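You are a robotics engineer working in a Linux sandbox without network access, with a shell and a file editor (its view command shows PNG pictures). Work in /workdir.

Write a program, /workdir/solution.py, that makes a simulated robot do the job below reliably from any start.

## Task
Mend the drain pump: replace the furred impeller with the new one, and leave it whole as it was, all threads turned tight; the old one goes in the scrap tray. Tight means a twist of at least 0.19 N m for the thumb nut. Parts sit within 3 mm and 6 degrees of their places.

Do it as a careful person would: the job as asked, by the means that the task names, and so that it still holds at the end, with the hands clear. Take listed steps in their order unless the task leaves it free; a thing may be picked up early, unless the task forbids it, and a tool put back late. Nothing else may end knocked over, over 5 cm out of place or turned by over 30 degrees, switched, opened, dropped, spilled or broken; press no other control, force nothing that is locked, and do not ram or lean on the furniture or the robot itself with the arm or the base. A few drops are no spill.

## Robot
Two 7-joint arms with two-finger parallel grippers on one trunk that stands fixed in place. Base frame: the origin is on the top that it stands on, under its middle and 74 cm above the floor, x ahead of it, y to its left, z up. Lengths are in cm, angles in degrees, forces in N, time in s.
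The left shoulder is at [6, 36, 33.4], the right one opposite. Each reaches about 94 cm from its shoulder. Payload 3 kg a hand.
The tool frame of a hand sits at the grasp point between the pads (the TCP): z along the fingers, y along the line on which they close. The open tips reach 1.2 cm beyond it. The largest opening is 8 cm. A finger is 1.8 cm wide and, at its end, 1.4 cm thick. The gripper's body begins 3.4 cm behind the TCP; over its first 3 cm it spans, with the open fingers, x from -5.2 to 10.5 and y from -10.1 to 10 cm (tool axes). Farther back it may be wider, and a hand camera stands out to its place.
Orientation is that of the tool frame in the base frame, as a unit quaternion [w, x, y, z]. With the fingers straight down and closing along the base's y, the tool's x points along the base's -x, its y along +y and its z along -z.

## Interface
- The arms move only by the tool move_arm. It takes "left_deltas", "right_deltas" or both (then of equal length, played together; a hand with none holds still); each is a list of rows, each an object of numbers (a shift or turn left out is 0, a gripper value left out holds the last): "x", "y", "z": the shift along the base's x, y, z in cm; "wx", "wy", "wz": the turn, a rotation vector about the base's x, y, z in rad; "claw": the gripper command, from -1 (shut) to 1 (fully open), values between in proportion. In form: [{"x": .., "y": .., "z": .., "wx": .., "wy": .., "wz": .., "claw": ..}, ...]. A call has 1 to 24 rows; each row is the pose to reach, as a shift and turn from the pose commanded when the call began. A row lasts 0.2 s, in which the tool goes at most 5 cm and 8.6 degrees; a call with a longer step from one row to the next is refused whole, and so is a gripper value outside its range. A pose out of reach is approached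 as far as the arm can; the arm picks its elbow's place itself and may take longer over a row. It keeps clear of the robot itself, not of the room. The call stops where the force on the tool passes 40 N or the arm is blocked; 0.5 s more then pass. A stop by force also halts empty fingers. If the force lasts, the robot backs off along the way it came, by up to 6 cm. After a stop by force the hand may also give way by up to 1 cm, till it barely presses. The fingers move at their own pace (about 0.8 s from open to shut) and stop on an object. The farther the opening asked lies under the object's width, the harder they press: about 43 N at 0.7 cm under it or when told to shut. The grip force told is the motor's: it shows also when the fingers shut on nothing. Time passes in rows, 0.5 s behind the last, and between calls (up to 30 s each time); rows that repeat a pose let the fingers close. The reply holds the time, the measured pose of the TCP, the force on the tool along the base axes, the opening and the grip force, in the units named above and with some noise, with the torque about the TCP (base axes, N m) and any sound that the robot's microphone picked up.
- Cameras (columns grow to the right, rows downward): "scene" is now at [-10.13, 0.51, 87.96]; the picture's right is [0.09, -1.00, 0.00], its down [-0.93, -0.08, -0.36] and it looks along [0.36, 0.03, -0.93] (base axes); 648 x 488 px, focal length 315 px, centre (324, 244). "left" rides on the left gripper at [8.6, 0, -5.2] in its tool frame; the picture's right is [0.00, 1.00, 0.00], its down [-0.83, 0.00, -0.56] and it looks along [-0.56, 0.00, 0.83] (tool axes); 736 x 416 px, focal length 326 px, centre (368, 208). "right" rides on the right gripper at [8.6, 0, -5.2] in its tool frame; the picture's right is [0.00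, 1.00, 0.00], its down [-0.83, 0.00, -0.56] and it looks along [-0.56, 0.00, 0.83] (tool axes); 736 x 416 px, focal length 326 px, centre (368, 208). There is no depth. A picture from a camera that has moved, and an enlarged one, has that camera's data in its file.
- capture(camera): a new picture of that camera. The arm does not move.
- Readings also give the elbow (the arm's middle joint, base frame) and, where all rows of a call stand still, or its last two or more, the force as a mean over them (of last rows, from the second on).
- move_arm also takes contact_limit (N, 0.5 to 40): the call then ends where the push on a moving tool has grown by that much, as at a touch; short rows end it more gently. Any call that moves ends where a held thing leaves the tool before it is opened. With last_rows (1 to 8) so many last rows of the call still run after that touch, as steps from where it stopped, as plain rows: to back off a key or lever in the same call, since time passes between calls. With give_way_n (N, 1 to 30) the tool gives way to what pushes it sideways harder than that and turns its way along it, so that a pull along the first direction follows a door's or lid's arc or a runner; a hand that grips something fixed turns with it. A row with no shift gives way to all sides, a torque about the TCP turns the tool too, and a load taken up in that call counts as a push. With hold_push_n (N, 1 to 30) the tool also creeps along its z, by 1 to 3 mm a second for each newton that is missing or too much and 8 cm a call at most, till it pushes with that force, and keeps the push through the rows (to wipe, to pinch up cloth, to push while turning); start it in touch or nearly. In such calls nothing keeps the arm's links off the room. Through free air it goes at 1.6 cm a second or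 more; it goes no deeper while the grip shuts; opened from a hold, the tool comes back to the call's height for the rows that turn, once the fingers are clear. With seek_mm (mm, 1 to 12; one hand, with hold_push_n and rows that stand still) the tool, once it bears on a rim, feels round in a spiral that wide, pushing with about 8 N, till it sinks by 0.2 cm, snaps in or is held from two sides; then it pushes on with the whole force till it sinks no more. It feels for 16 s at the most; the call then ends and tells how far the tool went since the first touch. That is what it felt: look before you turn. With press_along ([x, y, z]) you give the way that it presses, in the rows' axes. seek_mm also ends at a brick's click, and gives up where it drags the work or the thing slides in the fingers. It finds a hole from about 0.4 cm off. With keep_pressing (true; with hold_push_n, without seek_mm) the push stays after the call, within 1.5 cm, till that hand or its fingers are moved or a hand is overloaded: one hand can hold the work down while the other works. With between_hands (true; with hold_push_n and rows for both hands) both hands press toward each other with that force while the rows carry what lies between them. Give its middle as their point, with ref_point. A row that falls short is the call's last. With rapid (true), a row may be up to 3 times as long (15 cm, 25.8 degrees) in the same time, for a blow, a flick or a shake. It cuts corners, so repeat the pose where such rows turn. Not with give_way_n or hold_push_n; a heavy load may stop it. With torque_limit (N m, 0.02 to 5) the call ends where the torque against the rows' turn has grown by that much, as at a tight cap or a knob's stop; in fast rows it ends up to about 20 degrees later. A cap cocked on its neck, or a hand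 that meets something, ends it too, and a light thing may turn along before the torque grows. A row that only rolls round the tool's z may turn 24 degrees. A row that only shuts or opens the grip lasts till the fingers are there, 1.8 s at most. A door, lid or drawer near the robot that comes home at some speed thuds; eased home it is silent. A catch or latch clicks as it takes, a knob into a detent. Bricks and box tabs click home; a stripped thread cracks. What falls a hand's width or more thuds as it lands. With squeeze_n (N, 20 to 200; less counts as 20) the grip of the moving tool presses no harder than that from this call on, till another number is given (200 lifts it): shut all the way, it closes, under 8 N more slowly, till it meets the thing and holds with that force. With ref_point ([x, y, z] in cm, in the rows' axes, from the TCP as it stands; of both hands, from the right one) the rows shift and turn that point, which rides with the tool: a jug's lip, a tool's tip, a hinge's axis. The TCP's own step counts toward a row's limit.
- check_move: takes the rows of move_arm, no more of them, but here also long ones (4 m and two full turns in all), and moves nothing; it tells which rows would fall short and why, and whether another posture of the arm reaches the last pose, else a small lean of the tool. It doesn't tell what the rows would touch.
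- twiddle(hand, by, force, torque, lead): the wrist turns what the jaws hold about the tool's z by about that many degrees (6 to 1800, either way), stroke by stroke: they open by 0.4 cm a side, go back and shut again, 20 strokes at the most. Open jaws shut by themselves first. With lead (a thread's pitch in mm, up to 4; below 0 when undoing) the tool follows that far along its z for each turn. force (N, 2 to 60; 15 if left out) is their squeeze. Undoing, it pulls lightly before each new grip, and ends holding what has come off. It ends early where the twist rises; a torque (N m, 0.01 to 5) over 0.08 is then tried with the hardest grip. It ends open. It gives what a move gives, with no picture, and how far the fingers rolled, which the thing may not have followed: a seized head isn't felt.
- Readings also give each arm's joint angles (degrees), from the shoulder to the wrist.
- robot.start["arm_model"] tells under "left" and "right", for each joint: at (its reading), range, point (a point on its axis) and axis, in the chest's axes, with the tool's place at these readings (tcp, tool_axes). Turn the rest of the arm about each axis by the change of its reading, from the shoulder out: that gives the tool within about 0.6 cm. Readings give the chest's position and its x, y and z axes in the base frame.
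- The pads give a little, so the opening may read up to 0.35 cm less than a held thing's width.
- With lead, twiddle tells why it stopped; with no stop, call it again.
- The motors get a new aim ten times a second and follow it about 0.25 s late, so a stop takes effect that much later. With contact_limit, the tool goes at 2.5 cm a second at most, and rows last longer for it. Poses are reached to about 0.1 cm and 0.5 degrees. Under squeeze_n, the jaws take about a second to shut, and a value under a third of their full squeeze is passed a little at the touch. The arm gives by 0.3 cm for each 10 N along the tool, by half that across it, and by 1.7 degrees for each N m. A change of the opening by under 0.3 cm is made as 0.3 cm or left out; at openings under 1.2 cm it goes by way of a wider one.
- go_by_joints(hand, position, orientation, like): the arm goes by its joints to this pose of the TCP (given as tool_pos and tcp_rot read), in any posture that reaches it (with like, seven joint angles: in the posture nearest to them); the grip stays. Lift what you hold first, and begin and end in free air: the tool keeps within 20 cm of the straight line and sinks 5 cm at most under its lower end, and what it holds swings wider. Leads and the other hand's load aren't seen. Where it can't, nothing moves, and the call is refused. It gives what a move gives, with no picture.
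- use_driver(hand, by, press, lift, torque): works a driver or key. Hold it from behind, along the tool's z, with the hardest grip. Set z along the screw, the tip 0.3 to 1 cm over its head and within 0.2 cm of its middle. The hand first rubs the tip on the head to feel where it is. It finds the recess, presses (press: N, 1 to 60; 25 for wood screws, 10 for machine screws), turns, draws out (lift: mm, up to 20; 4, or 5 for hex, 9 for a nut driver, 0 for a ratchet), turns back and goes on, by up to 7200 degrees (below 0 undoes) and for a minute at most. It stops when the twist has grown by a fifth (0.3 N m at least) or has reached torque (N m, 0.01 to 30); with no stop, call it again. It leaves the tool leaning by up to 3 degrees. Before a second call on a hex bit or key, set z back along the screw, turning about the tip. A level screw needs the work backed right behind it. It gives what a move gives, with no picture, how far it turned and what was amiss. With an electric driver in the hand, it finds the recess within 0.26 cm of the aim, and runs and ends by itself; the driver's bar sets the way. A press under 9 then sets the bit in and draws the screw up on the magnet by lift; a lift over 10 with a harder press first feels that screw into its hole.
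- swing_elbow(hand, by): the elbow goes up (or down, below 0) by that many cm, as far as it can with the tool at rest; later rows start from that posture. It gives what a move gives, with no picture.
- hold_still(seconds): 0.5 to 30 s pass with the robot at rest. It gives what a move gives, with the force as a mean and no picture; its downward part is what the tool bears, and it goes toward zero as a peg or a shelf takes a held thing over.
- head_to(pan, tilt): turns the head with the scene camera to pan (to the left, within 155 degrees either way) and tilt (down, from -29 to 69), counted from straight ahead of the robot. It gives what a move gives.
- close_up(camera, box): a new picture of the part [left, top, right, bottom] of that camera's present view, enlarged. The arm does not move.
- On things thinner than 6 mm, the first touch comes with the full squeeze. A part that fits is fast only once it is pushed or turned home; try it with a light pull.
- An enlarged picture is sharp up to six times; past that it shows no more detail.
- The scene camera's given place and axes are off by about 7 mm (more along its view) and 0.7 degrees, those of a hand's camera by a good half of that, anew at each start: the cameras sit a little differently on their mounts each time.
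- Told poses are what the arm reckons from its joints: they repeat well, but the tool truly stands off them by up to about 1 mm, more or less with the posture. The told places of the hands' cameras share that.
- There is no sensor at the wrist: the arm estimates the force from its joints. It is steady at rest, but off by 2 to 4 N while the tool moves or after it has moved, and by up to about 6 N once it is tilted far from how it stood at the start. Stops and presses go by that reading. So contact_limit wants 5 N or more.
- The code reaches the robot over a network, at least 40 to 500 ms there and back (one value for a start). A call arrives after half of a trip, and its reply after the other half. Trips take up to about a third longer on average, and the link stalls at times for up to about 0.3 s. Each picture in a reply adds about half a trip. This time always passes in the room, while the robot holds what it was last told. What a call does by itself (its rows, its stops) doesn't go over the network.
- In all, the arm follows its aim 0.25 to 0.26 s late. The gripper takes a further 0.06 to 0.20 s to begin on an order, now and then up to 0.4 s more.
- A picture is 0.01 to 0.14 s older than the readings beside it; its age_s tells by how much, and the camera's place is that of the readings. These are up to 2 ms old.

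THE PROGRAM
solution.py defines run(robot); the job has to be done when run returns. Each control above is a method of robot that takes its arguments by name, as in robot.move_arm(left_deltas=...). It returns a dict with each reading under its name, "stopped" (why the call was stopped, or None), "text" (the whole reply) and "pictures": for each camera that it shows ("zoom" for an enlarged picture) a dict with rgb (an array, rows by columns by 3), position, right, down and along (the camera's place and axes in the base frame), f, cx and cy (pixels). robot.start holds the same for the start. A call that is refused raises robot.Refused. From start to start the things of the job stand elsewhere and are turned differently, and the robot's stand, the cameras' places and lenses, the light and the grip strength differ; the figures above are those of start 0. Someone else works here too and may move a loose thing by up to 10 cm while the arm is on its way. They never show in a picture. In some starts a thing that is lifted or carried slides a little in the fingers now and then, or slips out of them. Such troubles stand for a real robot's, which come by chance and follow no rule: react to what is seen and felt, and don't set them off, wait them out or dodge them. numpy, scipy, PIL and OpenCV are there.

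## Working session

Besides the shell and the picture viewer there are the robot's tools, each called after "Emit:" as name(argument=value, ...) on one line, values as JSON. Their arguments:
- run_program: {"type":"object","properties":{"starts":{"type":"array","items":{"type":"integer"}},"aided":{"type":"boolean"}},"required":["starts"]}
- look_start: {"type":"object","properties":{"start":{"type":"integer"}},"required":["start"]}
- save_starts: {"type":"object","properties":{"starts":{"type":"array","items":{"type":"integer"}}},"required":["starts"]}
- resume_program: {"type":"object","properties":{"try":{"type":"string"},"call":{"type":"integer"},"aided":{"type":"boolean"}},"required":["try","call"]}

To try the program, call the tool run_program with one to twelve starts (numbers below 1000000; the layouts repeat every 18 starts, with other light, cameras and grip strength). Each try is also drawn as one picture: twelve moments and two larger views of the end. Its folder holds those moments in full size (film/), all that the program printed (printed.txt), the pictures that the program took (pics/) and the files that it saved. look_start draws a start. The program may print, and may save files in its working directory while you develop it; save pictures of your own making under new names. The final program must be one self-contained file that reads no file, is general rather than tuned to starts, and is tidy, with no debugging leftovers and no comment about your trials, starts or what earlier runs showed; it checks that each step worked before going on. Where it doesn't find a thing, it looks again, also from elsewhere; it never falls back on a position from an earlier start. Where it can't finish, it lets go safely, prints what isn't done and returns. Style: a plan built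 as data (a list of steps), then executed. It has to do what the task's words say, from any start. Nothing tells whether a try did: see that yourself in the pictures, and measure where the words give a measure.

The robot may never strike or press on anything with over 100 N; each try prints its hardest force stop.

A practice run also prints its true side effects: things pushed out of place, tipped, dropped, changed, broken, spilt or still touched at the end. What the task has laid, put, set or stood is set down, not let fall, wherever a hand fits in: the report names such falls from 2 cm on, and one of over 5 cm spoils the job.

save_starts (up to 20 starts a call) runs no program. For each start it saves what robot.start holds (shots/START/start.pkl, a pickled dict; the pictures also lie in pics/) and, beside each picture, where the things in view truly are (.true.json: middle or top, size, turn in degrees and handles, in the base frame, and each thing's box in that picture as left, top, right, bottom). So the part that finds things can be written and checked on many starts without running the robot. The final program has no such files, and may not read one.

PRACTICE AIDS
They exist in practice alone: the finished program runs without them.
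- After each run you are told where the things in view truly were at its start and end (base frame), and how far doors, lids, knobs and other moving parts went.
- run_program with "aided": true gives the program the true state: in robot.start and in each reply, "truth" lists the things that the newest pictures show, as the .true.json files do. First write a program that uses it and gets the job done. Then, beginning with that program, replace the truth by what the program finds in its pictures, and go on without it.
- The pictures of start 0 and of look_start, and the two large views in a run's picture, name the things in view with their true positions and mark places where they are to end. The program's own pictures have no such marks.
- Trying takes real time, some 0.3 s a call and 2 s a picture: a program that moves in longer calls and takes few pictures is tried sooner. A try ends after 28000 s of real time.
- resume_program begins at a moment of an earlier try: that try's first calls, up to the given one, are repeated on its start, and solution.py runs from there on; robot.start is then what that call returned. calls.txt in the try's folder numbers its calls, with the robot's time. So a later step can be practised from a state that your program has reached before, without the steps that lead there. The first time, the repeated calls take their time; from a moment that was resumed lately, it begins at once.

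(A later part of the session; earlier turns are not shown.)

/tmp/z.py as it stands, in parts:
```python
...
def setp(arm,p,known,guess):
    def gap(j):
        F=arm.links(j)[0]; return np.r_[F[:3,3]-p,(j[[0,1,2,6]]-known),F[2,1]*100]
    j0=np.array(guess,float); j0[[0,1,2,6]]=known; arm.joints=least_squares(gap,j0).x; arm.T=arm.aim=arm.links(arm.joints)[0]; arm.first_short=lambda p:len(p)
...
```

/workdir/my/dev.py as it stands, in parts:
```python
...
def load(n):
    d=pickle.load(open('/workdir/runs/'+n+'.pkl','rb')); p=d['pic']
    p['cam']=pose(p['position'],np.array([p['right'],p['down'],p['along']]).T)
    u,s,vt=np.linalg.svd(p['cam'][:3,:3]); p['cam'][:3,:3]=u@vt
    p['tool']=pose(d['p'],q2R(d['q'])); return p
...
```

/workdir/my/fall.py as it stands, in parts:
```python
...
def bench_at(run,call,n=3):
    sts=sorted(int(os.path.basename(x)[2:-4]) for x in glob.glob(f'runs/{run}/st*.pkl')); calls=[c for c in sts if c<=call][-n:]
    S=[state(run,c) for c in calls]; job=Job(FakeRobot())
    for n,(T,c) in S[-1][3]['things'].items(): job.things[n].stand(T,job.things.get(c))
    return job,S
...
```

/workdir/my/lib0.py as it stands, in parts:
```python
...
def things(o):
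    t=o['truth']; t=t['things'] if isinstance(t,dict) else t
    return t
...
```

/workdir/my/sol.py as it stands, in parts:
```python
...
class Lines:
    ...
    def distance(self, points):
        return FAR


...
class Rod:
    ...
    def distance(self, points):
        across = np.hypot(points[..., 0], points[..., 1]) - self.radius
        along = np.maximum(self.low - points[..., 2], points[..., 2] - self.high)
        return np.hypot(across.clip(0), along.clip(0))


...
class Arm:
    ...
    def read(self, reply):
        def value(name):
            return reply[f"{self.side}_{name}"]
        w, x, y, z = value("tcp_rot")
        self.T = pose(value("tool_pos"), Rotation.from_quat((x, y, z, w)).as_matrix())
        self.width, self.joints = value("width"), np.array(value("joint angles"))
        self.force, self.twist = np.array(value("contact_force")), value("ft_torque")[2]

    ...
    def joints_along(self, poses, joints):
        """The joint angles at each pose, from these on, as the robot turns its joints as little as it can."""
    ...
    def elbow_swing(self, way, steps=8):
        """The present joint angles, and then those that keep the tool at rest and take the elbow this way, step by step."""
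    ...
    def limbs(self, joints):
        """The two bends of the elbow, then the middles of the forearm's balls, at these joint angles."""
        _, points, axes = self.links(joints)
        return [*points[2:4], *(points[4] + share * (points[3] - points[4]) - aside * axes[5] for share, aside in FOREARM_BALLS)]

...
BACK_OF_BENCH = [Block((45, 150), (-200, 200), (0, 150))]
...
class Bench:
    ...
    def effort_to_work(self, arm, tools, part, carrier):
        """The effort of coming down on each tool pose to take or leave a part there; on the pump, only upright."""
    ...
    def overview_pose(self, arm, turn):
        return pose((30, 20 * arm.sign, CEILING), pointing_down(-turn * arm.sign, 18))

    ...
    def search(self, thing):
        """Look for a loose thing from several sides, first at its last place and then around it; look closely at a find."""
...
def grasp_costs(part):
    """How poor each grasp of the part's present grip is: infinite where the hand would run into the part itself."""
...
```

```bash
cd /workdir && cat /tmp/z.py | head -30; cat my/barred.py | head -30; python3 - <<'E'
import pickle
s=pickle.load(open('/workdir/shots/0/start.pkl','rb')); print(s['arm_model']['right']['range'])
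E
for r in 053_start203 056_start275 056_start293; do echo == $r; grep -n "====\|go_over\|SHOVE\|TROUBLE\|POSTURE" runs/$r/log.txt | cut -c1-150 | head -42; done
```

```text
import sys; sys.path.insert(0,'/workdir/my')
from barred import *
def setp(arm,p,known,guess):
    def gap(j):
        F=arm.links(j)[0]; return np.r_[F[:3,3]-p,(j[[0,1,2,6]]-known),F[2,1]*100]
    j0=np.array(guess,float); j0[[0,1,2,6]]=known; arm.joints=least_squares(gap,j0).x; arm.T=arm.aim=arm.links(arm.joints)[0]; arm.first_short=lambda p:len(p)
def states():
    job,S=bench_at('053_start221',282,1); L,R=job.arms; job.things['new impeller'].stand(upright(4.67,-9.79,0,-20.3))
    setp(R,(-0.97,-15.66,7.73),(125,-4,-9,-10),(0,0,0,165,0,30,0)); R.width=8; job.worker=R
    setp(L,(28,74.1,38),(-33,-23,-24,-37),(0,0,0,130,0,70,0)); yield job,R
    job,R=at_state('053_start239',970,'right',np.array((94,-30,-14,64.))); L=job.arms[0]; setp(L,(28,74.1,38),(-33,-23,-24,-37),(0,0,0,130,0,70,0)); yield job,R
if __name__=='__main__':
  for job,R in states():
    print(R.joints.round(),np.round(R.angles(R.T)))
    stops=[job.overview_pose(R,90)]+[pose((x,y,z),pointing_down(R.easy_yaw(np.array((x,y,z))))) for x,y,z in ((30,-5,20),(30,0,30),(35,0,25),(35,10,25),(40,0,35),(25,-15,20))]+[pose((d,0,0))@R.aim for d in (12,24)]
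    for place in stops:
        print(place[:3,3].round())
        for way in itertools.islice(job.clear_ways(R,place,R.width,0,False),6):
            k=job.first_barred(R,way)
            if k==len(way):
                j=R.joints_along(way)[-1]; keep=R.joints,R.aim; R.joints,R.aim=j,way[-1]; print('   free ->',j.round())
                for w2 in itertools.islice(job.clear_ways(R,job.overview_pose(R,90),R.width,0,False),1): explain(job,R,w2)
                R.joints,R.aim=keep; break
            explain(job,R,way)
"""barred.py run call side j1,j2,j3,j7 : why the ways out are barred, by the model"""
from fall import *
from scipy.optimize import least_squares
def at_state(run,call,side,known):
    job,S=bench_at(run,call,1); arm=[a for a in job.arms if a.side==side][0]
    st=pickle.load(open(f'/workdir/runs/{run}/st{call:03d}.pkl','rb')); T=st['tool']
    def gap(j):
        F=arm.links(j)[0]; return np.r_[F[:3,3]-T[:3,3],30*Rotation.from_matrix(F[:3,:3]@T[:3,:3].T).as_rotvec(),(j[[0,1,2,6]]-known)/5]
    j0=arm.joints.copy(); j0[[0,1,2,6]]=known
    r=least_squares(gap,j0); arm.joints=r.x; arm.T=arm.aim=T; arm.width=st['width']; arm.first_short=lambda poses:len(poses)
    job.worker=arm; return job,arm
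def explain(job,arm,poses):
    joints=np.array([arm.joints,*arm.joints_along(poses)]); low,high=np.transpose(arm.model['range'])
    limbs=np.array([arm.limbs(a) for a in joints]); back=[(BACK_OF_BENCH,job.pump.T)]
    el=distance(back,limbs[:,:2]).min(1); fa=distance(job.bodies(arm)[1:],limbs[:,2:]).min(1)
    k=job.first_barred(arm,poses)
    if k<len(poses): print('   barred at',k,'of',len(poses),'pos',poses[k][:3,3].round(),'j',joints[k+1].round(),'elbow',el[k+1].round(1),'now',el[0].round(1),'forearm',fa[k+1].round(1),'min elbow',el.min().round(1))
    else: print('   free')
if __name__=='__main__':
    job,arm=at_state(sys.argv[1],int(sys.argv[2]),sys.argv[3],np.array(eval(sys.argv[4]),float))
    print(arm.joints.round(),arm.model['range'])
    asides=[arm.shoulder*(1,1,0)+rot("z",turn*arm.sign)@(44,0,38) for turn in (60,90)]
    for place in [pose(a,pointing_down(arm.easy_yaw(a))) for a in asides]+[job.overview_pose(arm,90)]:
        print(place[:3,3])
        for so,sw in ((0,False),(12,False),(0,True)):
            print(' ',so,sw)
            for way in itertools.islice(job.clear_ways(arm,place,arm.width,so,sw),6): explain(job,arm,way)
[[-164.0, 164.0], [-99.0, 99.0], [-164.0, 164.0], [6.0, 174.0], [-164.0, 164.0], [-33.0, 179.0], [-209.0, 119.0]]
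== 053_start203
1:[0 0s] ==== get_ready
32:[25 63s] ==== unscrew left nut
34:[27 70s] go_over left nut ('left', 0, array([-120.,    0.,    0.]), 0) cpu0.1
121:[95 209s] ==== unscrew right nut
134:[109 237s] go_over right nut ('right', 0, array([150.,  -0.,   0.]), 0) cpu1.3
267:[225 436s] ==== take_off clamp plate
269:[227 441s] go_over clamp plate ('right', 0, array([45., -0.,  0.]), 0) cpu0.1
296:[242 468s] ==== take_off pump housing
298:[244 474s] go_over pump housing ('right', 0, array([165.,  -0.,  -0.]), 0) cpu0.1
420:[278 541s] ==== look_at scrap tray
425:[281 551s] ==== scrap furred impeller
427:[283 558s] go_over furred impeller ('right', 0, array([165.,  -0.,  -0.]), 0) cpu1.9
459:[298 583s] ==== look_at new impeller
475:[310 598s] ==== press_on new impeller
480:[315 605s] go_over new impeller False cpu13.3
481:[315 605s] go_over new impeller False cpu13.3
482:[315 605s] SHOVE new impeller (4.65 -9.87 -0.00 y40.8 l0.0)
612:[345 694s] go_over new impeller False cpu0.6
613:[345 694s] go_over new impeller False cpu0.6
614:[345 694s] SHOVE new impeller (4.99 -9.91 0.00 y44.6 l0.0)
748:[380 816s] go_over new impeller ('left', 2, array([-77.,  25.,   0.]), 0) cpu3.4
749:[380 816s] go_over new impeller ('left', 2, array([-77.,  25.,   0.]), 0) cpu3.4
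815:[416 888s] go_over new impeller ('left', 0, array([-105.,    0.,    0.]), 0) cpu0.2
870:[454 945s] ==== seat pump housing
872:[457 951s] go_over pump housing ('left', 0, array([-91.,  -0.,   0.]), 0) cpu0.2
901:[473 980s] ==== seat clamp plate
903:[476 987s] go_over clamp plate ('left', 0, array([-60.,  -0.,  -0.]), 0) cpu0.1
932:[491 1014s] ==== screw_on left nut
934:[493 1019s] go_over left nut ('left', 0, array([-90.,   0.,   0.]), 0) cpu0.4
1030:[576 1166s] ==== screw_on right nut
1034:[582 1182s] go_over right nut ('right', 0, array([165.,  -0.,   0.]), 0) cpu0.3
1141:[676 1334s] ==== stand_clear
== 056_start275
1:[0 0s] ==== get_ready
32:[25 58s] ==== unscrew left nut
34:[27 63s] go_over left nut ('left', 0, array([-120.,    0.,    0.]), 0) cpu0.1
121:[95 189s] ==== unscrew right nut
134:[109 214s] go_over right nut ('right', 0, array([150.,  -0.,   0.]), 0) cpu1.4
337:[293 451s] ==== take_off clamp plate
339:[295 454s] go_over clamp plate ('right', 0, array([45., -0.,  0.]), 0) cpu0.1
366:[310 480s] ==== take_off pump housing
368:[312 484s] go_over pump housing ('right', 0, array([165.,  -0.,  -0.]), 0) cpu0.1
381:[320 498s]   POSTURE swing_elbow right 0 [12.77, -2.87, 18.24] [70.8, -21.0, 9.0, 166.1, 5.0, 35.1, -90.1] [3.61, -39.12, 65.8] None chest axes: [
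396:[328 511s] ==== look_at scrap tray
401:[331 515s] ==== scrap furred impeller
403:[333 521s] go_over furred impeller ('right', 0, array([165.,  -0.,  -0.]), 0) cpu1.9
435:[348 544s] ==== look_at new impeller
445:[351 549s] ==== press_on new impeller
457:[364 570s] go_over new impeller ('left', 0, array([-93.,  30.,  -0.]), 0) cpu3.6
458:[364 570s] go_over new impeller ('left', 0, array([-93.,  30.,  -0.]), 0) cpu3.6
494:[382 609s] go_over new impeller ('left', 0, array([-119.,    0.,    0.]), 0) cpu0.2
556:[427 668s] ==== seat pump housing
558:[429 672s] go_over pump housing ('left', 0, array([-85.,  -0.,   0.]), 0) cpu0.2
570:[434 680s]   POSTURE swing_elbow left 0 [38.19, 24.83, 23.1] [-16.7, -16.9, 43.8, 147.0, -6.5, 70.0, -33.2] [4.3, 29.51, 65.42] None chest axes: [
577:[438 690s]   POSTURE swing_elbow left 0 [34.8, 19.82, 21.84] [9.4, -30.7, 22.9, 165.6, 16.5, 44.1, 92.2] [-4.0, 34.42, 64.48] None chest axes: [[1
762:[454 770s] go_over pump housing ('left', 0, array([-90.,  -0.,   0.]), 0) cpu0.2
791:[469 794s] ==== seat clamp plate
793:[471 799s] go_over clamp plate ('left', 0, array([-60.,  -0.,   0.]), 0) cpu0.1
887:[510 872s] go_over clamp plate ('left', 0, array([-60.,  -0.,   0.]), 0) cpu0.1
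916:[525 896s] ==== screw_on left nut
918:[527 900s] go_over left nut ('left', 0, array([-75.,  -0.,   0.]), 0) cpu0.4
1058:[654 1083s] ==== screw_on right nut
1059:[655 1085s]   POSTURE swing_elbow left 0 [16.02, 0.39, 18.64] [42.8, -18.5, 34.6, 160.2, 17.4, 36.4, 69.5] [0.21, 35.01, 65.52] None chest axes: 
1063:[660 1098s] go_over right nut ('right', 0, array([165.,  -0.,   0.]), 0) cpu0.2
1391:[985 1464s] ==== stand_clear
== 056_start293
1:[0 0s] ==== get_ready
32:[25 56s] ==== unscrew left nut
34:[27 63s] go_over left nut ('left', 0, array([-120.,    0.,    0.]), 0) cpu0.1
121:[95 188s] ==== unscrew right nut
134:[110 214s] go_over right nut ('right', 0, array([135.,  -0.,   0.]), 0) cpu1.5
349:[306 473s] ==== take_off clamp plate
351:[308 476s] go_over clamp plate ('right', 0, array([45., -0.,  0.]), 0) cpu0.1
378:[323 502s] ==== take_off pump housing
380:[325 507s] go_over pump housing ('right', 0, array([165.,  -0.,  -0.]), 0) cpu0.1
407:[340 532s] ==== look_at scrap tray
412:[343 535s] ==== scrap furred impeller
414:[345 541s] go_over furred impeller ('right', 0, array([165.,  -0.,   0.]), 0) cpu1.9
446:[360 563s] ==== look_at new impeller
456:[363 569s] ==== press_on new impeller
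460:[367 575s] go_over new impeller False cpu12.0
461:[367 575s] go_over new impeller False cpu12.0
462:[367 575s] SHOVE new impeller (4.68 -9.91 -0.00 y40.9 l0.0)
530:[386 640s]   POSTURE swing_elbow right 0 [7.03, -8.54, 23.17] [71.1, -27.4, 3.7, 160.8, 23.5, 71.0, 31.7] [3.19, -42.7, 65.18] None chest axes: [[
533:[391 647s]   POSTURE swing_elbow right 0 [17.13, -6.94, 17.05] [93.0, -21.7, -31.7, 164.9, 0.1, 43.9, -130.9] [10.59, -40.9, 65.4] None chest axes
594:[398 657s] go_over new impeller False cpu0.6
595:[398 657s] go_over new impeller False cpu0.6
596:[398 657s] SHOVE new impeller (5.18 -10.09 0.00 y45.4 l0.0)
597:[422 678s]   POSTURE go_by_joints right [ 52. -27.  23. 162.  31.  71.  23.] [7.61, -8.77, 21.11] [52.7, -26.5, 22.2, 161.6, 30.8, 70.7, 23.2] [-0
598:[423 679s]   POSTURE go_by_joints right [ 43. -29.  32. 161.  35.  73.  20.] [7.61, -8.77, 21.11] [44.0, -28.5, 31.2, 161.2, 34.4, 73.0, 20.0] [-3
599:[424 680s]   POSTURE go_by_joints right [ 34. -32.  42. 161.  39.  77.  16.] [7.58, -8.73, 21.15] [34.5, -31.8, 40.8, 160.6, 38.6, 76.4, 16.1] [-6
600:[425 681s]   POSTURE go_by_joints right [ 25. -37.  50. 160.  43.  81.  12.] [7.58, -8.75, 21.18] [26.1, -36.2, 49.0, 159.9, 42.8, 80.5, 12.1] [-9
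601:[426 682s]   POSTURE go_by_joints right [ 17. -43.  57. 159.  48.  86.   7.] [7.57, -8.71, 21.18] [18.5, -42.1, 56.3, 159.1, 47.2, 85.5, 7.8] [-13
602:[427 683s]   POSTURE go_by_joints right [ 11. -51.  63. 158.  52.  93.   2.] [7.55, -8.7, 21.17] [12.6, -48.7, 61.6, 158.3, 51.3, 91.1, 3.7] [-16.
609:[447 703s]   POSTURE go_by_joints right [ 44. -31.  90. 172.  53.  38. -56.] [-1.79, -13.84, 7.57] [44.9, -28.1, 88.4, 172.5, 49.7, 35.8, -53.3] [
610:[448 704s]   POSTURE go_by_joints right [ 44. -39.  94. 171.  62.  45. -61.] [-1.79, -13.85, 7.59] [44.2, -35.8, 92.2, 171.3, 58.5, 42.2, -59.1] [
672:[459 734s]   POSTURE swing_elbow right 0 [7.57, -8.69, 23.16] [53.0, -29.2, 21.0, 160.3, 30.1, 74.7, 24.4] [-1.59, -41.2, 64.71] None chest axes: 
735:[470 750s] go_over new impeller False cpu0.6
736:[470 750s] go_over new impeller False cpu0.6
737:[470 750s] SHOVE new impeller (5.50 -10.49 0.00 y35.2 l0.0)
749:[520 808s]   POSTURE swing_elbow left 0 [10.48, -15.42, 7.55] [67.1, 27.3, 18.9, 122.5, -18.6, 47.4, -5.5] [11.91, 15.21, 57.9] None chest axes: [
808:[538 842s] go_over new impeller False cpu0.6
809:[538 842s] go_over new impeller False cpu0.7
810:[538 842s] SHOVE new impeller (4.87 -9.90 0.00 y22.0 l0.0)
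811:[538 842s] !!!! TROUBLE the new impeller is out of the hands' reach
935:[558 888s] ==== press_on new impeller
936:[558 888s] go_over new impeller False cpu0.5
937:[558 888s] go_over new impeller False cpu0.6
```

```bash
cd /workdir && grep -n "mv r" runs/056_start293/log.txt | awk -F'[][]' '{split($2,a," "); if (a[1]>=360 && a[1]<=367) print}' | cut -c1-170; for r in $(ls -d runs/05[0236]_* ); do s=${r##*start}; if [ $((s%18)) = 5 ]; then echo -n "$r: "; awk '/==== press_on new/{f=1} f&&/mv r/{l=$0} f&&/go_over new/{print l; print $0; exit}' $r/log.txt | sed 's/.*mv r [0-9]* *//; s/F .* j / j /' | tr '\n' ' ' | cut -c1-170; echo; fi; done
cat > /tmp/y.py <<'E'
exec(open('/tmp/z.py').read().split("def states")[0])
job,S=bench_at('056_start293',363,1); L,R=job.arms; part=job.things['new impeller']; print(part.T[:3,3])
setp(L,(28,74.1,38),(-33,-23,-24,-37),(0,0,0,130,0,70,0)); job.worker=L; L.width=8
for turn in (90,135):
    T=job.overview_pose(R,turn); R.joints=R.joints_along([T]*4,np.array((46,-42,-2,150,0,80,-45.)))[-1]; R.T=R.aim=T
    sw=R.elbow_swing((0,1,0),5)[::-1]+R.elbow_swing((0,-1,0),7)[1:]
    for j in sw:
        R.joints=j; out=[]
        for grip in part.grips[::2]:
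            part.grip=grip; own=grasp_costs(part); o=np.isfinite(own); c=own[o]+job.effort_to_work(L,part.T@grip.grasps[o],part,None); out+=[int(np.isfinite(c).sum()),round(float(c.min()))if np.isfinite(c).any() else None]
        print(turn,j.round(),'wall',distance([(BACK_OF_BENCH,job.pump.T)],np.array(R.limbs(j)[:2])).min().round(1),out)
E
python3 /tmp/y.py
```

```text
447:[362 569s]   mv r 15  [6.27, -12.15, 23.21] F [1.6, -0.5, -1.1] Tz 0.08 w 8.0 g 0.0 j [65, -49, 33, -43] e 59  
457:[365 575s]   mv r 14  [30.02, -19.96, 45.98] F [0.6, -1.3, -1.0] Tz 0.15 w 8.0 g 0.1 j [34, -42, 7, -51] e 62  
runs/050_start113: [29.98, -20.09, 45.99]  j [59, -42, -11, -39] e 62   [354 585s] go_over new impeller ('left', 0, array([-90.,  30.,  -0.]), 0) cpu4.1 

runs/050_start131: [30.04, -20.0, 45.98]  j [25, -43, 13, -56] e 62   [295 535s] go_over new impeller False cpu12.2 

runs/050_start149: [29.98, -19.98, 46.01]  j [59, -42, -11, -39] e 62   [336 609s] go_over new impeller ('left', 0, array([-94.,  30.,   0.]), 0) cpu4.2 

runs/052_start185: 
runs/053_start203: [30.05, -20.07, 46.01]  j [35, -42, 6, -51] e 62   [315 605s] go_over new impeller False cpu13.3 

runs/053_start221: [29.98, -19.99, 46.01]  j [32, -42, 8, -52] e 62   [284 549s] go_over new impeller False cpu12.0 

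runs/053_start239: [29.93, -20.04, 46.03]  j [32, -42, 8, -53] e 62   [332 646s] go_over new impeller False cpu9.3 

runs/056_start221: [30.08, -19.96, 45.96]  j [36, -42, 5, -51] e 62   [360 619s] go_over new impeller False cpu14.5 

runs/056_start239: [29.97, -19.97, 46.05]  j [42, -41, 1, -48] e 63   [321 539s] go_over new impeller False cpu11.1 

runs/056_start257: 
runs/056_start275: [29.93, -19.94, 45.98]  j [59, -42, -10, -39] e 62   [364 570s] go_over new impeller ('left', 0, array([-93.,  30.,  -0.]), 0) cpu3.6 

runs/056_start293: [30.02, -19.96, 45.98]  j [34, -42, 7, -51] e 62   [367 575s] go_over new impeller False cpu12.0 

runs/056_start311: [30.07, -20.0, 46.07]  j [37, -42, 5, -50] e 62   [344 562s] go_over new impeller False cpu14.6 

runs/056_start329: [30.02, -20.09, 45.94]  j [37, -42, 4, -50] e 63   [308 510s] go_over new impeller False cpu6.9 

runs/056_start347: [29.93, -19.93, 45.98]  j [56, -42, -9, -40] e 62   [425 769s] go_over new impeller ('left', 2, array([-86.,  30.,  -0.]), 0) cpu11.7 

[ 4.9 -9.9  0. ]
90 [-10. -55.  34. 137.  10.  96. -78.] wall 46.8 [1, 84, 2, 96]
90 [  0. -50.  29. 137.   5.  95. -71.] wall 42.9 [0, None, 1, 96]
90 [ 10. -46.  23. 137.  -0.  95. -65.] wall 38.9 [0, None, 1, 96]
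90 [ 21. -44.  16. 137.  -5.  95. -59.] wall 34.9 [0, None, 1, 96]
90 [ 32. -42.   8. 137.  -9.  96. -53.] wall 30.9 [0, None, 1, 96]
90 [ 43. -41.   1. 136. -13.  97. -47.] wall 27.0 [0, None, 1, 96]
90 [ 54. -42.  -7. 136. -17.  99. -42.] wall 23.1 [0, None, 1, 97]
90 [ 64. -43. -14. 135. -20. 101. -36.] wall 19.2 [0, None, 3, 97]
90 [ 75. -45. -21. 135. -24. 104. -31.] wall 15.0 [0, None, 5, 97]
90 [ 86. -49. -28. 134. -28. 107. -25.] wall 10.8 [0, None, 8, 91]
90 [ 96. -53. -33. 133. -31. 112. -18.] wall 6.7 [1, 84, 10, 90]
90 [106. -59. -37. 132. -35. 116. -12.] wall 2.8 [1, 84, 10, 90]
90 [115. -65. -39. 131. -38. 122.  -5.] wall 0.0 [1, 84, 10, 90]
135 [   4.  -60.   27.  145.    7.   84. -116.] wall 44.4 [0, None, 1, 96]
135 [  13.  -56.   21.  145.    1.   83. -109.] wall 40.2 [0, None, 1, 96]
135 [  23.  -54.   15.  145.   -5.   84. -102.] wall 35.9 [0, None, 1, 96]
135 [ 33. -52.   9. 145. -11.  85. -96.] wall 31.5 [0, None, 1, 96]
135 [ 43. -51.   2. 144. -17.  87. -89.] wall 27.0 [0, None, 1, 96]
135 [ 54. -51.  -5. 144. -22.  89. -83.] wall 22.6 [0, None, 1, 97]
135 [ 64. -52. -11. 143. -27.  92. -78.] wall 18.1 [0, None, 3, 97]
135 [ 75. -54. -18. 142. -31.  96. -72.] wall 13.6 [0, None, 5, 97]
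135 [ 85. -57. -23. 142. -36. 101. -66.] wall 9.2 [0, None, 8, 91]
135 [ 95. -61. -28. 141. -40. 106. -60.] wall 5.0 [1, 84, 10, 90]
135 [105. -66. -31. 140. -44. 112. -54.] wall 1.3 [1, 84, 10, 90]
135 [ 95. -61. -28. 141. -40. 106. -60.] wall 5.0 [1, 84, 10, 90]
135 [105. -66. -31. 140. -44. 112. -54.] wall 1.3 [1, 84, 10, 90]
```

```bash
cd /workdir && grep -c "POSTURE go_by" runs/056_*/log.txt | tr '\n' ' '; echo; grep -c "POSTURE swing" runs/056_*/log.txt | tr '\n' ' '; echo; grep -n "TROUBLE\|====\|POSTURE go" runs/056_start236/log.txt | cut -c1-150; grep -n -B14 -A3 "TROUBLE the pump housing catches" runs/056_start236/log.txt | cut -c1-190 | head -60
```

```text
runs/056_start218/log.txt:0 runs/056_start219/log.txt:0 runs/056_start221/log.txt:4 runs/056_start222/log.txt:0 runs/056_start236/log.txt:0 runs/056_start239/log.txt:14 runs/056_start257/log.txt:12 runs/056_start275/log.txt:0 runs/056_start293/log.txt:8 runs/056_start311/log.txt:6 runs/056_start329/log.txt:0 runs/056_start347/log.txt:6 
runs/056_start218/log.txt:1 runs/056_start219/log.txt:5 runs/056_start221/log.txt:5 runs/056_start222/log.txt:241 runs/056_start236/log.txt:0 runs/056_start239/log.txt:9 runs/056_start257/log.txt:83 runs/056_start275/log.txt:4 runs/056_start293/log.txt:12 runs/056_start311/log.txt:7 runs/056_start329/log.txt:11 runs/056_start347/log.txt:2 
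1:[0 0s] ==== get_ready
32:[25 65s] ==== unscrew left nut
121:[95 204s] ==== unscrew right nut
131:[100 215s] !!!! TROUBLE the right nut has something in the fingers' way
165:[122 254s] ==== unscrew right nut
294:[232 436s] ==== take_off clamp plate
323:[249 467s] ==== take_off pump housing
352:[266 497s] ==== look_at scrap tray
357:[269 501s] ==== scrap furred impeller
391:[286 530s] ==== look_at new impeller
401:[289 535s] ==== press_on new impeller
540:[378 654s] ==== seat pump housing
564:[392 679s] !!!! TROUBLE the pump housing catches on the way down
566:[393 682s] ==== seat pump housing
700:[435 770s] !!!! TROUBLE the pump housing catches on the way down
702:[436 773s] ==== seat pump housing
836:[478 860s] !!!! TROUBLE the pump housing catches on the way down
838:[479 863s] ==== seat pump housing
972:[521 952s] !!!! TROUBLE the pump housing catches on the way down
974:[522 955s] ==== seat pump housing
1115:[567 1046s] ==== seat clamp plate
1146:[584 1076s] ==== screw_on left nut
1227:[652 1197s] ==== screw_on right nut
1296:[708 1304s] ==== stand_clear
550-[384 665s]   pic
551-[384 665s] best_fit [-0.01, 0.02, -0.01, 0.0, 0.02, -2.4] 0.95 cpu0.0
552-[385 667s]   mv l 1 {'squeeze_n': 200} [38.07, 7.37, 5.17] F [0.56, -0.75, 0.11] Tz 0.05 w 2.52 g 51.0 j [35, 17, 6, -28] e 61  
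553-[386 668s]   mv l 5 {'contact_limit': 15} [38.08, 7.4, 7.71] F [0.0, -2.4, -0.9] Tz -0.22 w 2.52 g 51.1 j [34, 12, 7, -30] e 62  
554-[387 670s]   mv l 3  [38.03, 7.44, 11.17] F [0.9, -1.3, -2.6] Tz -0.19 w 2.52 g 51.2 j [33, 6, 8, -31] e 64  
555-[389 673s]   mv l 14  [38.18, -22.52, 18.21] F [-0.6, -0.7, 0.4] Tz -0.11 w 2.52 g 51.0 j [46, 31, 18, -80] e 56  
556-[390 673s]   pic
557-[390 673s] best_fit [0.01, -0.01, -0.02, 0.18, 1.46] 0.86 cpu0.0
558-[390 673s] check_hold pump housing askew=False (0.05 -0.01 5.18 y-11.4 l179.6) cpu0.0
559-[390 673s] best_fit [-0.02, -0.05, -0.0, -0.0, -0.0, 0.03] 0.94 cpu0.1
560-[390 673s] refresh_pump (38.17 -22.60 -0.02 y45.0 l0.0) cpu0.1
561-[390 673s] bring_over pump housing pump ('(38.18 -22.59 6.98 y45.0 l0.0)', array([-146.,   -0.,    0.])) cpu0.2
562-[391 676s]   mv l 8 {'contact_limit': 6} [38.18, -22.53, 14.83] F [-1.4, 0.3, 0.3] Tz 0.0 w 2.52 g 50.7 j [46, 34, 17, -78] e 55  
563-[392 679s]   mv l 17 {'contact_limit': 6} [38.09, -22.61, 12.69] F [-0.8, 1.5, 0.2] Tz 0.0 w 2.52 g 51.2 j [46, 36, 17, -78] e 54 row 14 (left hand): the force on the tool changed by as 
564:[392 679s] !!!! TROUBLE the pump housing catches on the way down
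565-[393 682s]   mv l 12 {'contact_limit': 15} [38.17, -22.64, 18.72] F [-0.7, -2.6, -1.1] Tz -0.22 w 2.52 g 50.7 j [45, 31, 19, -78] e 56  
566-[393 682s] ==== seat pump housing
567-[393 682s] bring_over pump housing pump None cpu0.0
--
686-[427 756s]   pic
687-[427 756s] best_fit [0.01, -0.01, -0.01, 0.02, -0.02, -1.32] 0.98 cpu0.0
688-[428 758s]   mv l 1 {'squeeze_n': 200} [38.19, 7.44, 5.13] F [0.62, -0.68, -1.34] Tz -0.01 w 2.57 g 51.0 j [38, 17, 3, -26] e 61  
689-[429 759s]   mv l 5 {'contact_limit': 15} [38.23, 7.38, 7.62] F [-1.4, -1.4, -1.3] Tz -0.19 w 2.57 g 50.7 j [37, 12, 4, -26] e 62  
690-[430 761s]   mv l 3  [38.21, 7.36, 11.21] F [0.0, -0.9, -1.3] Tz -0.22 w 2.57 g 51.7 j [37, 6, 5, -27] e 64  
691-[432 764s]   mv l 15  [38.18, -22.63, 18.11] F [0.4, -0.6, -1.0] Tz 0.13 w 2.57 g 51.2 j [47, 31, 16, -81] e 56  
692-[433 764s]   pic
693-[433 764s] best_fit [0.01, -0.02, 0.02, 0.16, 2.93] 0.84 cpu0.0
694-[433 764s] check_hold pump housing askew=False (-0.02 -0.02 5.14 y-10.5 l179.7) cpu0.0
695-[433 764s] best_fit [0.01, -0.01, -0.0, -0.0, -0.0, 0.04] 0.95 cpu0.1
696-[433 764s] refresh_pump (38.18 -22.60 -0.02 y45.1 l0.0) cpu0.1
697-[433 764s] bring_over pump housing pump ('(38.18 -22.60 6.98 y45.1 l0.0)', array([-145.,   -0.,    0.])) cpu0.2
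698-[434 767s]   mv l 7 {'contact_limit': 6} [38.29, -22.57, 14.85] F [0.7, -1.5, -1.3] Tz -0.01 w 2.55 g 50.8 j [48, 34, 15, -78] e 55  
699-[435 770s]   mv l 17 {'contact_limit': 6} [38.12, -22.54, 12.81] F [0.6, -0.7, -0.4] Tz 0.1 w 2.55 g 51.5 j [48, 36, 15, -78] e 54 row 13 (left hand): the force on the tool changed by as
700:[435 770s] !!!! TROUBLE the pump housing catches on the way down
701-[436 773s]   mv l 13 {'contact_limit': 15} [38.21, -22.52, 18.81] F [-0.5, -1.3, -0.3] Tz -0.11 w 2.55 g 50.5 j [47, 30, 17, -78] e 57  
702-[436 773s] ==== seat pump housing
703-[436 773s] bring_over pump housing pump None cpu0.0
--
822-[470 846s]   pic
823-[470 846s] best_fit [-0.02, 0.01, -0.01, 0.02, -0.03, 1.73] 0.98 cpu0.0
824-[471 847s]   mv l 1 {'squeeze_n': 200} [38.18, 7.49, 5.16] F [-0.19, 0.79, 1.01] Tz 0.13 w 2.55 g 50.9 j [38, 17, 3, -28] e 61  
825-[472 848s]   mv l 5 {'contact_limit': 15} [38.15, 7.5, 7.72] F [0.0, -0.2, -0.7] Tz -0.24 w 2.55 g 50.7 j [37, 12, 4, -28] e 63  
826-[473 850s]   mv l 3  [38.12, 7.51, 11.12] F [-1.2, -2.6, -1.1] Tz -0.1 w 2.55 g 50.6 j [37, 6, 5, -29] e 64  
827-[475 854s]   mv l 15  [38.16, -22.6, 18.12] F [-0.1, 0.5, 0.9] Tz 0.04 w 2.55 g 51.0 j [49, 31, 14, -85] e 56  
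828-[476 854s]   pic
829-[476 854s] best_fit [0.0, 0.03, 0.0, 0.17, -3.64] 0.86 cpu0.0
830-[476 854s] check_hold pump housing askew=False (-0.04 0.03 5.16 y-20.5 l179.6) cpu0.0
831-[476 854s] best_fit [-0.03, 0.02, -0.0, -0.0, -0.0, 0.02] 0.93 cpu0.1
832-[476 854s] refresh_pump (38.15 -22.60 -0.02 y45.1 l0.0) cpu0.1
833-[476 854s] bring_over pump housing pump ('(38.15 -22.60 6.98 y45.1 l0.0)', array([-155.,   -0.,   -0.])) cpu0.2
834-[477 856s]   mv l 7 {'contact_limit': 6} [38.25, -22.62, 14.82] F [-1.1, -0.2, -0.7] Tz 0.04 w 2.55 g 51.2 j [48, 34, 15, -87] e 55  
835-[478 860s]   mv l 17 {'contact_limit': 6} [38.26, -22.63, 12.81] F [0.7, -1.2, -0.9] Tz 0.26 w 2.55 g 50.6 j [48, 36, 15, -87] e 54 row 14 (left hand): the force on the tool changed by a
836:[478 860s] !!!! TROUBLE the pump housing catches on the way down
837-[479 863s]   mv l 13 {'contact_limit': 15} [38.24, -22.53, 18.85] F [-1.3, -0.4, -1.7] Tz -0.27 w 2.55 g 51.3 j [47, 31, 16, -88] e 56  
838-[479 863s] ==== seat pump housing
839-[479 863s] bring_over pump housing pump None cpu0.0
--
958-[513 937s]   pic
959-[513 937s] best_fit [0.04, 0.0, -0.01, 0.01, -0.01, -1.68] 0.96 cpu0.0
960-[514 938s]   mv l 1 {'squeeze_n': 200} [38.11, 7.36, 5.18] F [1.16, -0.93, 0.59] Tz 0.0 w 2.52 g 50.3 j [42, 17, 0, -10] e 61  
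```

```bash
cd /workdir; grep -l "catches on the way" runs/04[0-9]_*/log.txt runs/05*/log.txt | while read f; do echo -n "$f: "; grep -o "TROUBLE the [a-z ]* catches" $f | sort | uniq -c | tr '\n' ' '; echo; done; ls -d runs/04[0-9]_* runs/05*_* | wc -l
```

```text
runs/041_start47/log.txt:       1 TROUBLE the pump housing catches 
runs/050_start61/log.txt:       1 TROUBLE the pump housing catches 
runs/050_start63/log.txt:       1 TROUBLE the left nut catches 
runs/050_start92/log.txt:       1 TROUBLE the pump housing catches 
runs/052_start182/log.txt:       1 TROUBLE the pump housing catches 
runs/052_start184/log.txt:       1 TROUBLE the pump housing catches 
runs/053_start192/log.txt:       1 TROUBLE the pump housing catches 
runs/053_start205/log.txt:       1 TROUBLE the pump housing catches       1 TROUBLE the right nut catches 
runs/056_start218/log.txt:       1 TROUBLE the pump housing catches 
runs/056_start236/log.txt:       4 TROUBLE the pump housing catches 
94
```

```bash
cd /workdir && cat > /tmp/cat.py <<'E'
import re,glob,numpy as np
rows=[]
for f in sorted(glob.glob('runs/05[0236]_*/log.txt')):
    L=open(f).read().split('\n')
    for i,l in enumerate(L):
        m=re.search(r"bring_over pump housing pump \('\((\S+) (\S+) (\S+) y\S+ l\S+\)', array\(\[\s*([-\d.]+)",l)
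        if not m: continue
        px,py,pz,yaw=map(float,m.groups())
        o=[x for x in L[i-5:i] if 'check_hold' in x][-1]; ox,oy,oz=map(float,re.search(r'\((\S+) (\S+) (\S+) ',o).groups())
        c,s=np.cos(np.radians(yaw)),np.sin(np.radians(yaw)); off=np.array([-ox*c-oy*s,-ox*s+oy*c])
        mv=[x for x in L[i+1:i+5] if "'contact_limit': 6" in x]
        if len(mv)<2: continue
        P=[np.array(eval(re.search(r'\} (\[.*?\])',x).group(1))) for x in mv]
        e=[(p[:2]+off-(px,py)) for p in P]
        rows.append((P[-1][2]-oz-pz,np.hypot(*e[-1]),np.hypot(*e[-2]),f.split('/')[1],e[-1].round(2),e[-2].round(2)))
for r in sorted(rows,key=lambda r:r[0]): print('%.2f err %.2f before %.2f'%r[:3],*r[3:])
E
python3 /tmp/cat.py
```

```text
-0.05 err 0.07 before 0.02 056_start221 [ 0.06 -0.04] [-0.    0.02]
-0.04 err 0.03 before 0.07 050_start78 [0.03 0.01] [ 0.06 -0.04]
-0.03 err 0.04 before 0.02 052_start187 [-0.03 -0.02] [-0.   -0.02]
-0.03 err 0.07 before 0.04 053_start194 [ 0.06 -0.01] [ 0.02 -0.03]
-0.02 err 0.04 before 0.04 056_start329 [ 0.02 -0.04] [-0.03  0.02]
-0.02 err 0.01 before 0.10 052_start180 [-0.01 -0.  ] [ 0.09 -0.04]
-0.01 err 0.03 before 0.03 050_start113 [ 0.03 -0.  ] [0.02 0.02]
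-0.01 err 0.03 before 0.08 050_start149 [-0.   -0.03] [0.04 0.07]
-0.01 err 0.08 before 0.15 050_start62 [ 0.03 -0.08] [ 0.06 -0.14]
-0.01 err 0.04 before 0.08 052_start188 [ 0.   -0.04] [-0.05 -0.07]
-0.01 err 0.05 before 0.09 056_start275 [-0.05  0.  ] [0.06 0.07]
-0.00 err 0.09 before 0.01 050_start61 [ 0.07 -0.06] [-0.01 -0.01]
-0.00 err 0.05 before 0.10 050_start63 [-0.   -0.05] [-0.1  0. ]
0.00 err 0.03 before 0.06 053_start197 [-0.03 -0.01] [ 0.03 -0.05]
0.00 err 0.08 before 0.05 052_start190 [-0.04 -0.07] [0.05 0.01]
0.01 err 0.04 before 0.03 052_start189 [-0.01  0.04] [ 0.02 -0.02]
0.02 err 0.04 before 0.05 052_start186 [-0.   -0.04] [-0.04 -0.03]
0.02 err 0.01 before 0.10 056_start236 [ 0.01 -0.  ] [0.08 0.07]
0.02 err 0.04 before 0.12 050_start64 [ 0.02 -0.04] [ 0.03 -0.12]
0.02 err 0.04 before 0.05 050_start68 [ 0.03 -0.01] [ 0.02 -0.04]
0.02 err 0.02 before 0.10 053_start193 [0.02 0.  ] [0.1  0.01]
0.02 err 0.07 before 0.03 053_start195 [ 0.07 -0.02] [0.02 0.03]
0.03 err 0.05 before 0.08 052_start184 [ 0.01 -0.04] [-0.08  0.  ]
0.03 err 0.13 before 0.07 050_start92 [0.12 0.04] [ 0.07 -0.02]
0.03 err 0.06 before 0.10 052_start183 [-0.01  0.05] [ 0.09 -0.04]
0.03 err 0.04 before 0.03 053_start205 [-0.01 -0.04] [-0.03 -0.02]
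0.04 err 0.08 before 0.11 050_start57 [-0.08 -0.01] [ 0.11 -0.02]
0.04 err 0.06 before 0.04 053_start192 [0.04 0.05] [ 0.04 -0.03]
0.04 err 0.07 before 0.04 056_start218 [ 0.05 -0.05] [-0.01 -0.04]
0.05 err 0.09 before 0.08 050_start58 [-0.05 -0.07] [ 0.08 -0.01]
0.05 err 0.02 before 0.09 052_start191 [-0.01 -0.02] [ 0.08 -0.02]
0.05 err 0.09 before 0.09 050_start131 [-0.05  0.08] [0.06 0.07]
0.05 err 0.05 before 0.03 053_start196 [ 0.02 -0.04] [0.01 0.03]
0.05 err 0.07 before 0.04 056_start219 [-0.   -0.07] [ 0.04 -0.02]
0.06 err 0.07 before 0.03 056_start347 [-0.01  0.07] [-0.03 -0.01]
0.06 err 0.02 before 0.05 053_start200 [ 0.   -0.02] [0.01 0.05]
0.06 err 0.06 before 0.04 053_start239 [-0.06 -0.01] [0.04 0.01]
0.07 err 0.08 before 0.04 052_start181 [-0.02 -0.08] [0.   0.04]
0.08 err 0.10 before 0.03 053_start203 [ 0.05 -0.09] [-0.03  0.01]
0.10 err 0.12 before 0.11 053_start204 [-0.07 -0.1 ] [-0.04 -0.1 ]
0.21 err 0.07 before 0.08 052_start182 [-0.02  0.07] [ 0.08 -0.03]
0.28 err 0.02 before 0.10 052_start184 [-0.02 -0.02] [ 0.09 -0.06]
0.30 err 0.11 before 0.09 053_start192 [-0.01  0.11] [ 0.08 -0.04]
0.32 err 0.11 before 0.10 053_start205 [0.1  0.04] [ 0.1  -0.01]
0.33 err 0.07 before 0.02 052_start182 [-0.04  0.06] [ 0.02 -0.  ]
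0.35 err 0.09 before 0.04 050_start92 [-0.05  0.08] [ 0.04 -0.  ]
0.38 err 0.08 before 0.05 056_start218 [ 0.07 -0.05] [ 0.05 -0.  ]
0.43 err 0.11 before 0.15 056_start236 [-0.09  0.06] [0.14 0.05]
0.51 err 0.05 before 0.12 050_start61 [ 0.05 -0.01] [ 0.07 -0.1 ]
0.53 err 0.06 before 0.10 056_start236 [-0.05  0.02] [0.04 0.1 ]
0.67 err 0.11 before 0.10 056_start236 [ 0.09 -0.07] [ 0.08 -0.06]
0.69 err 0.11 before 0.09 056_start236 [-0.09  0.06] [0.08 0.03]
```

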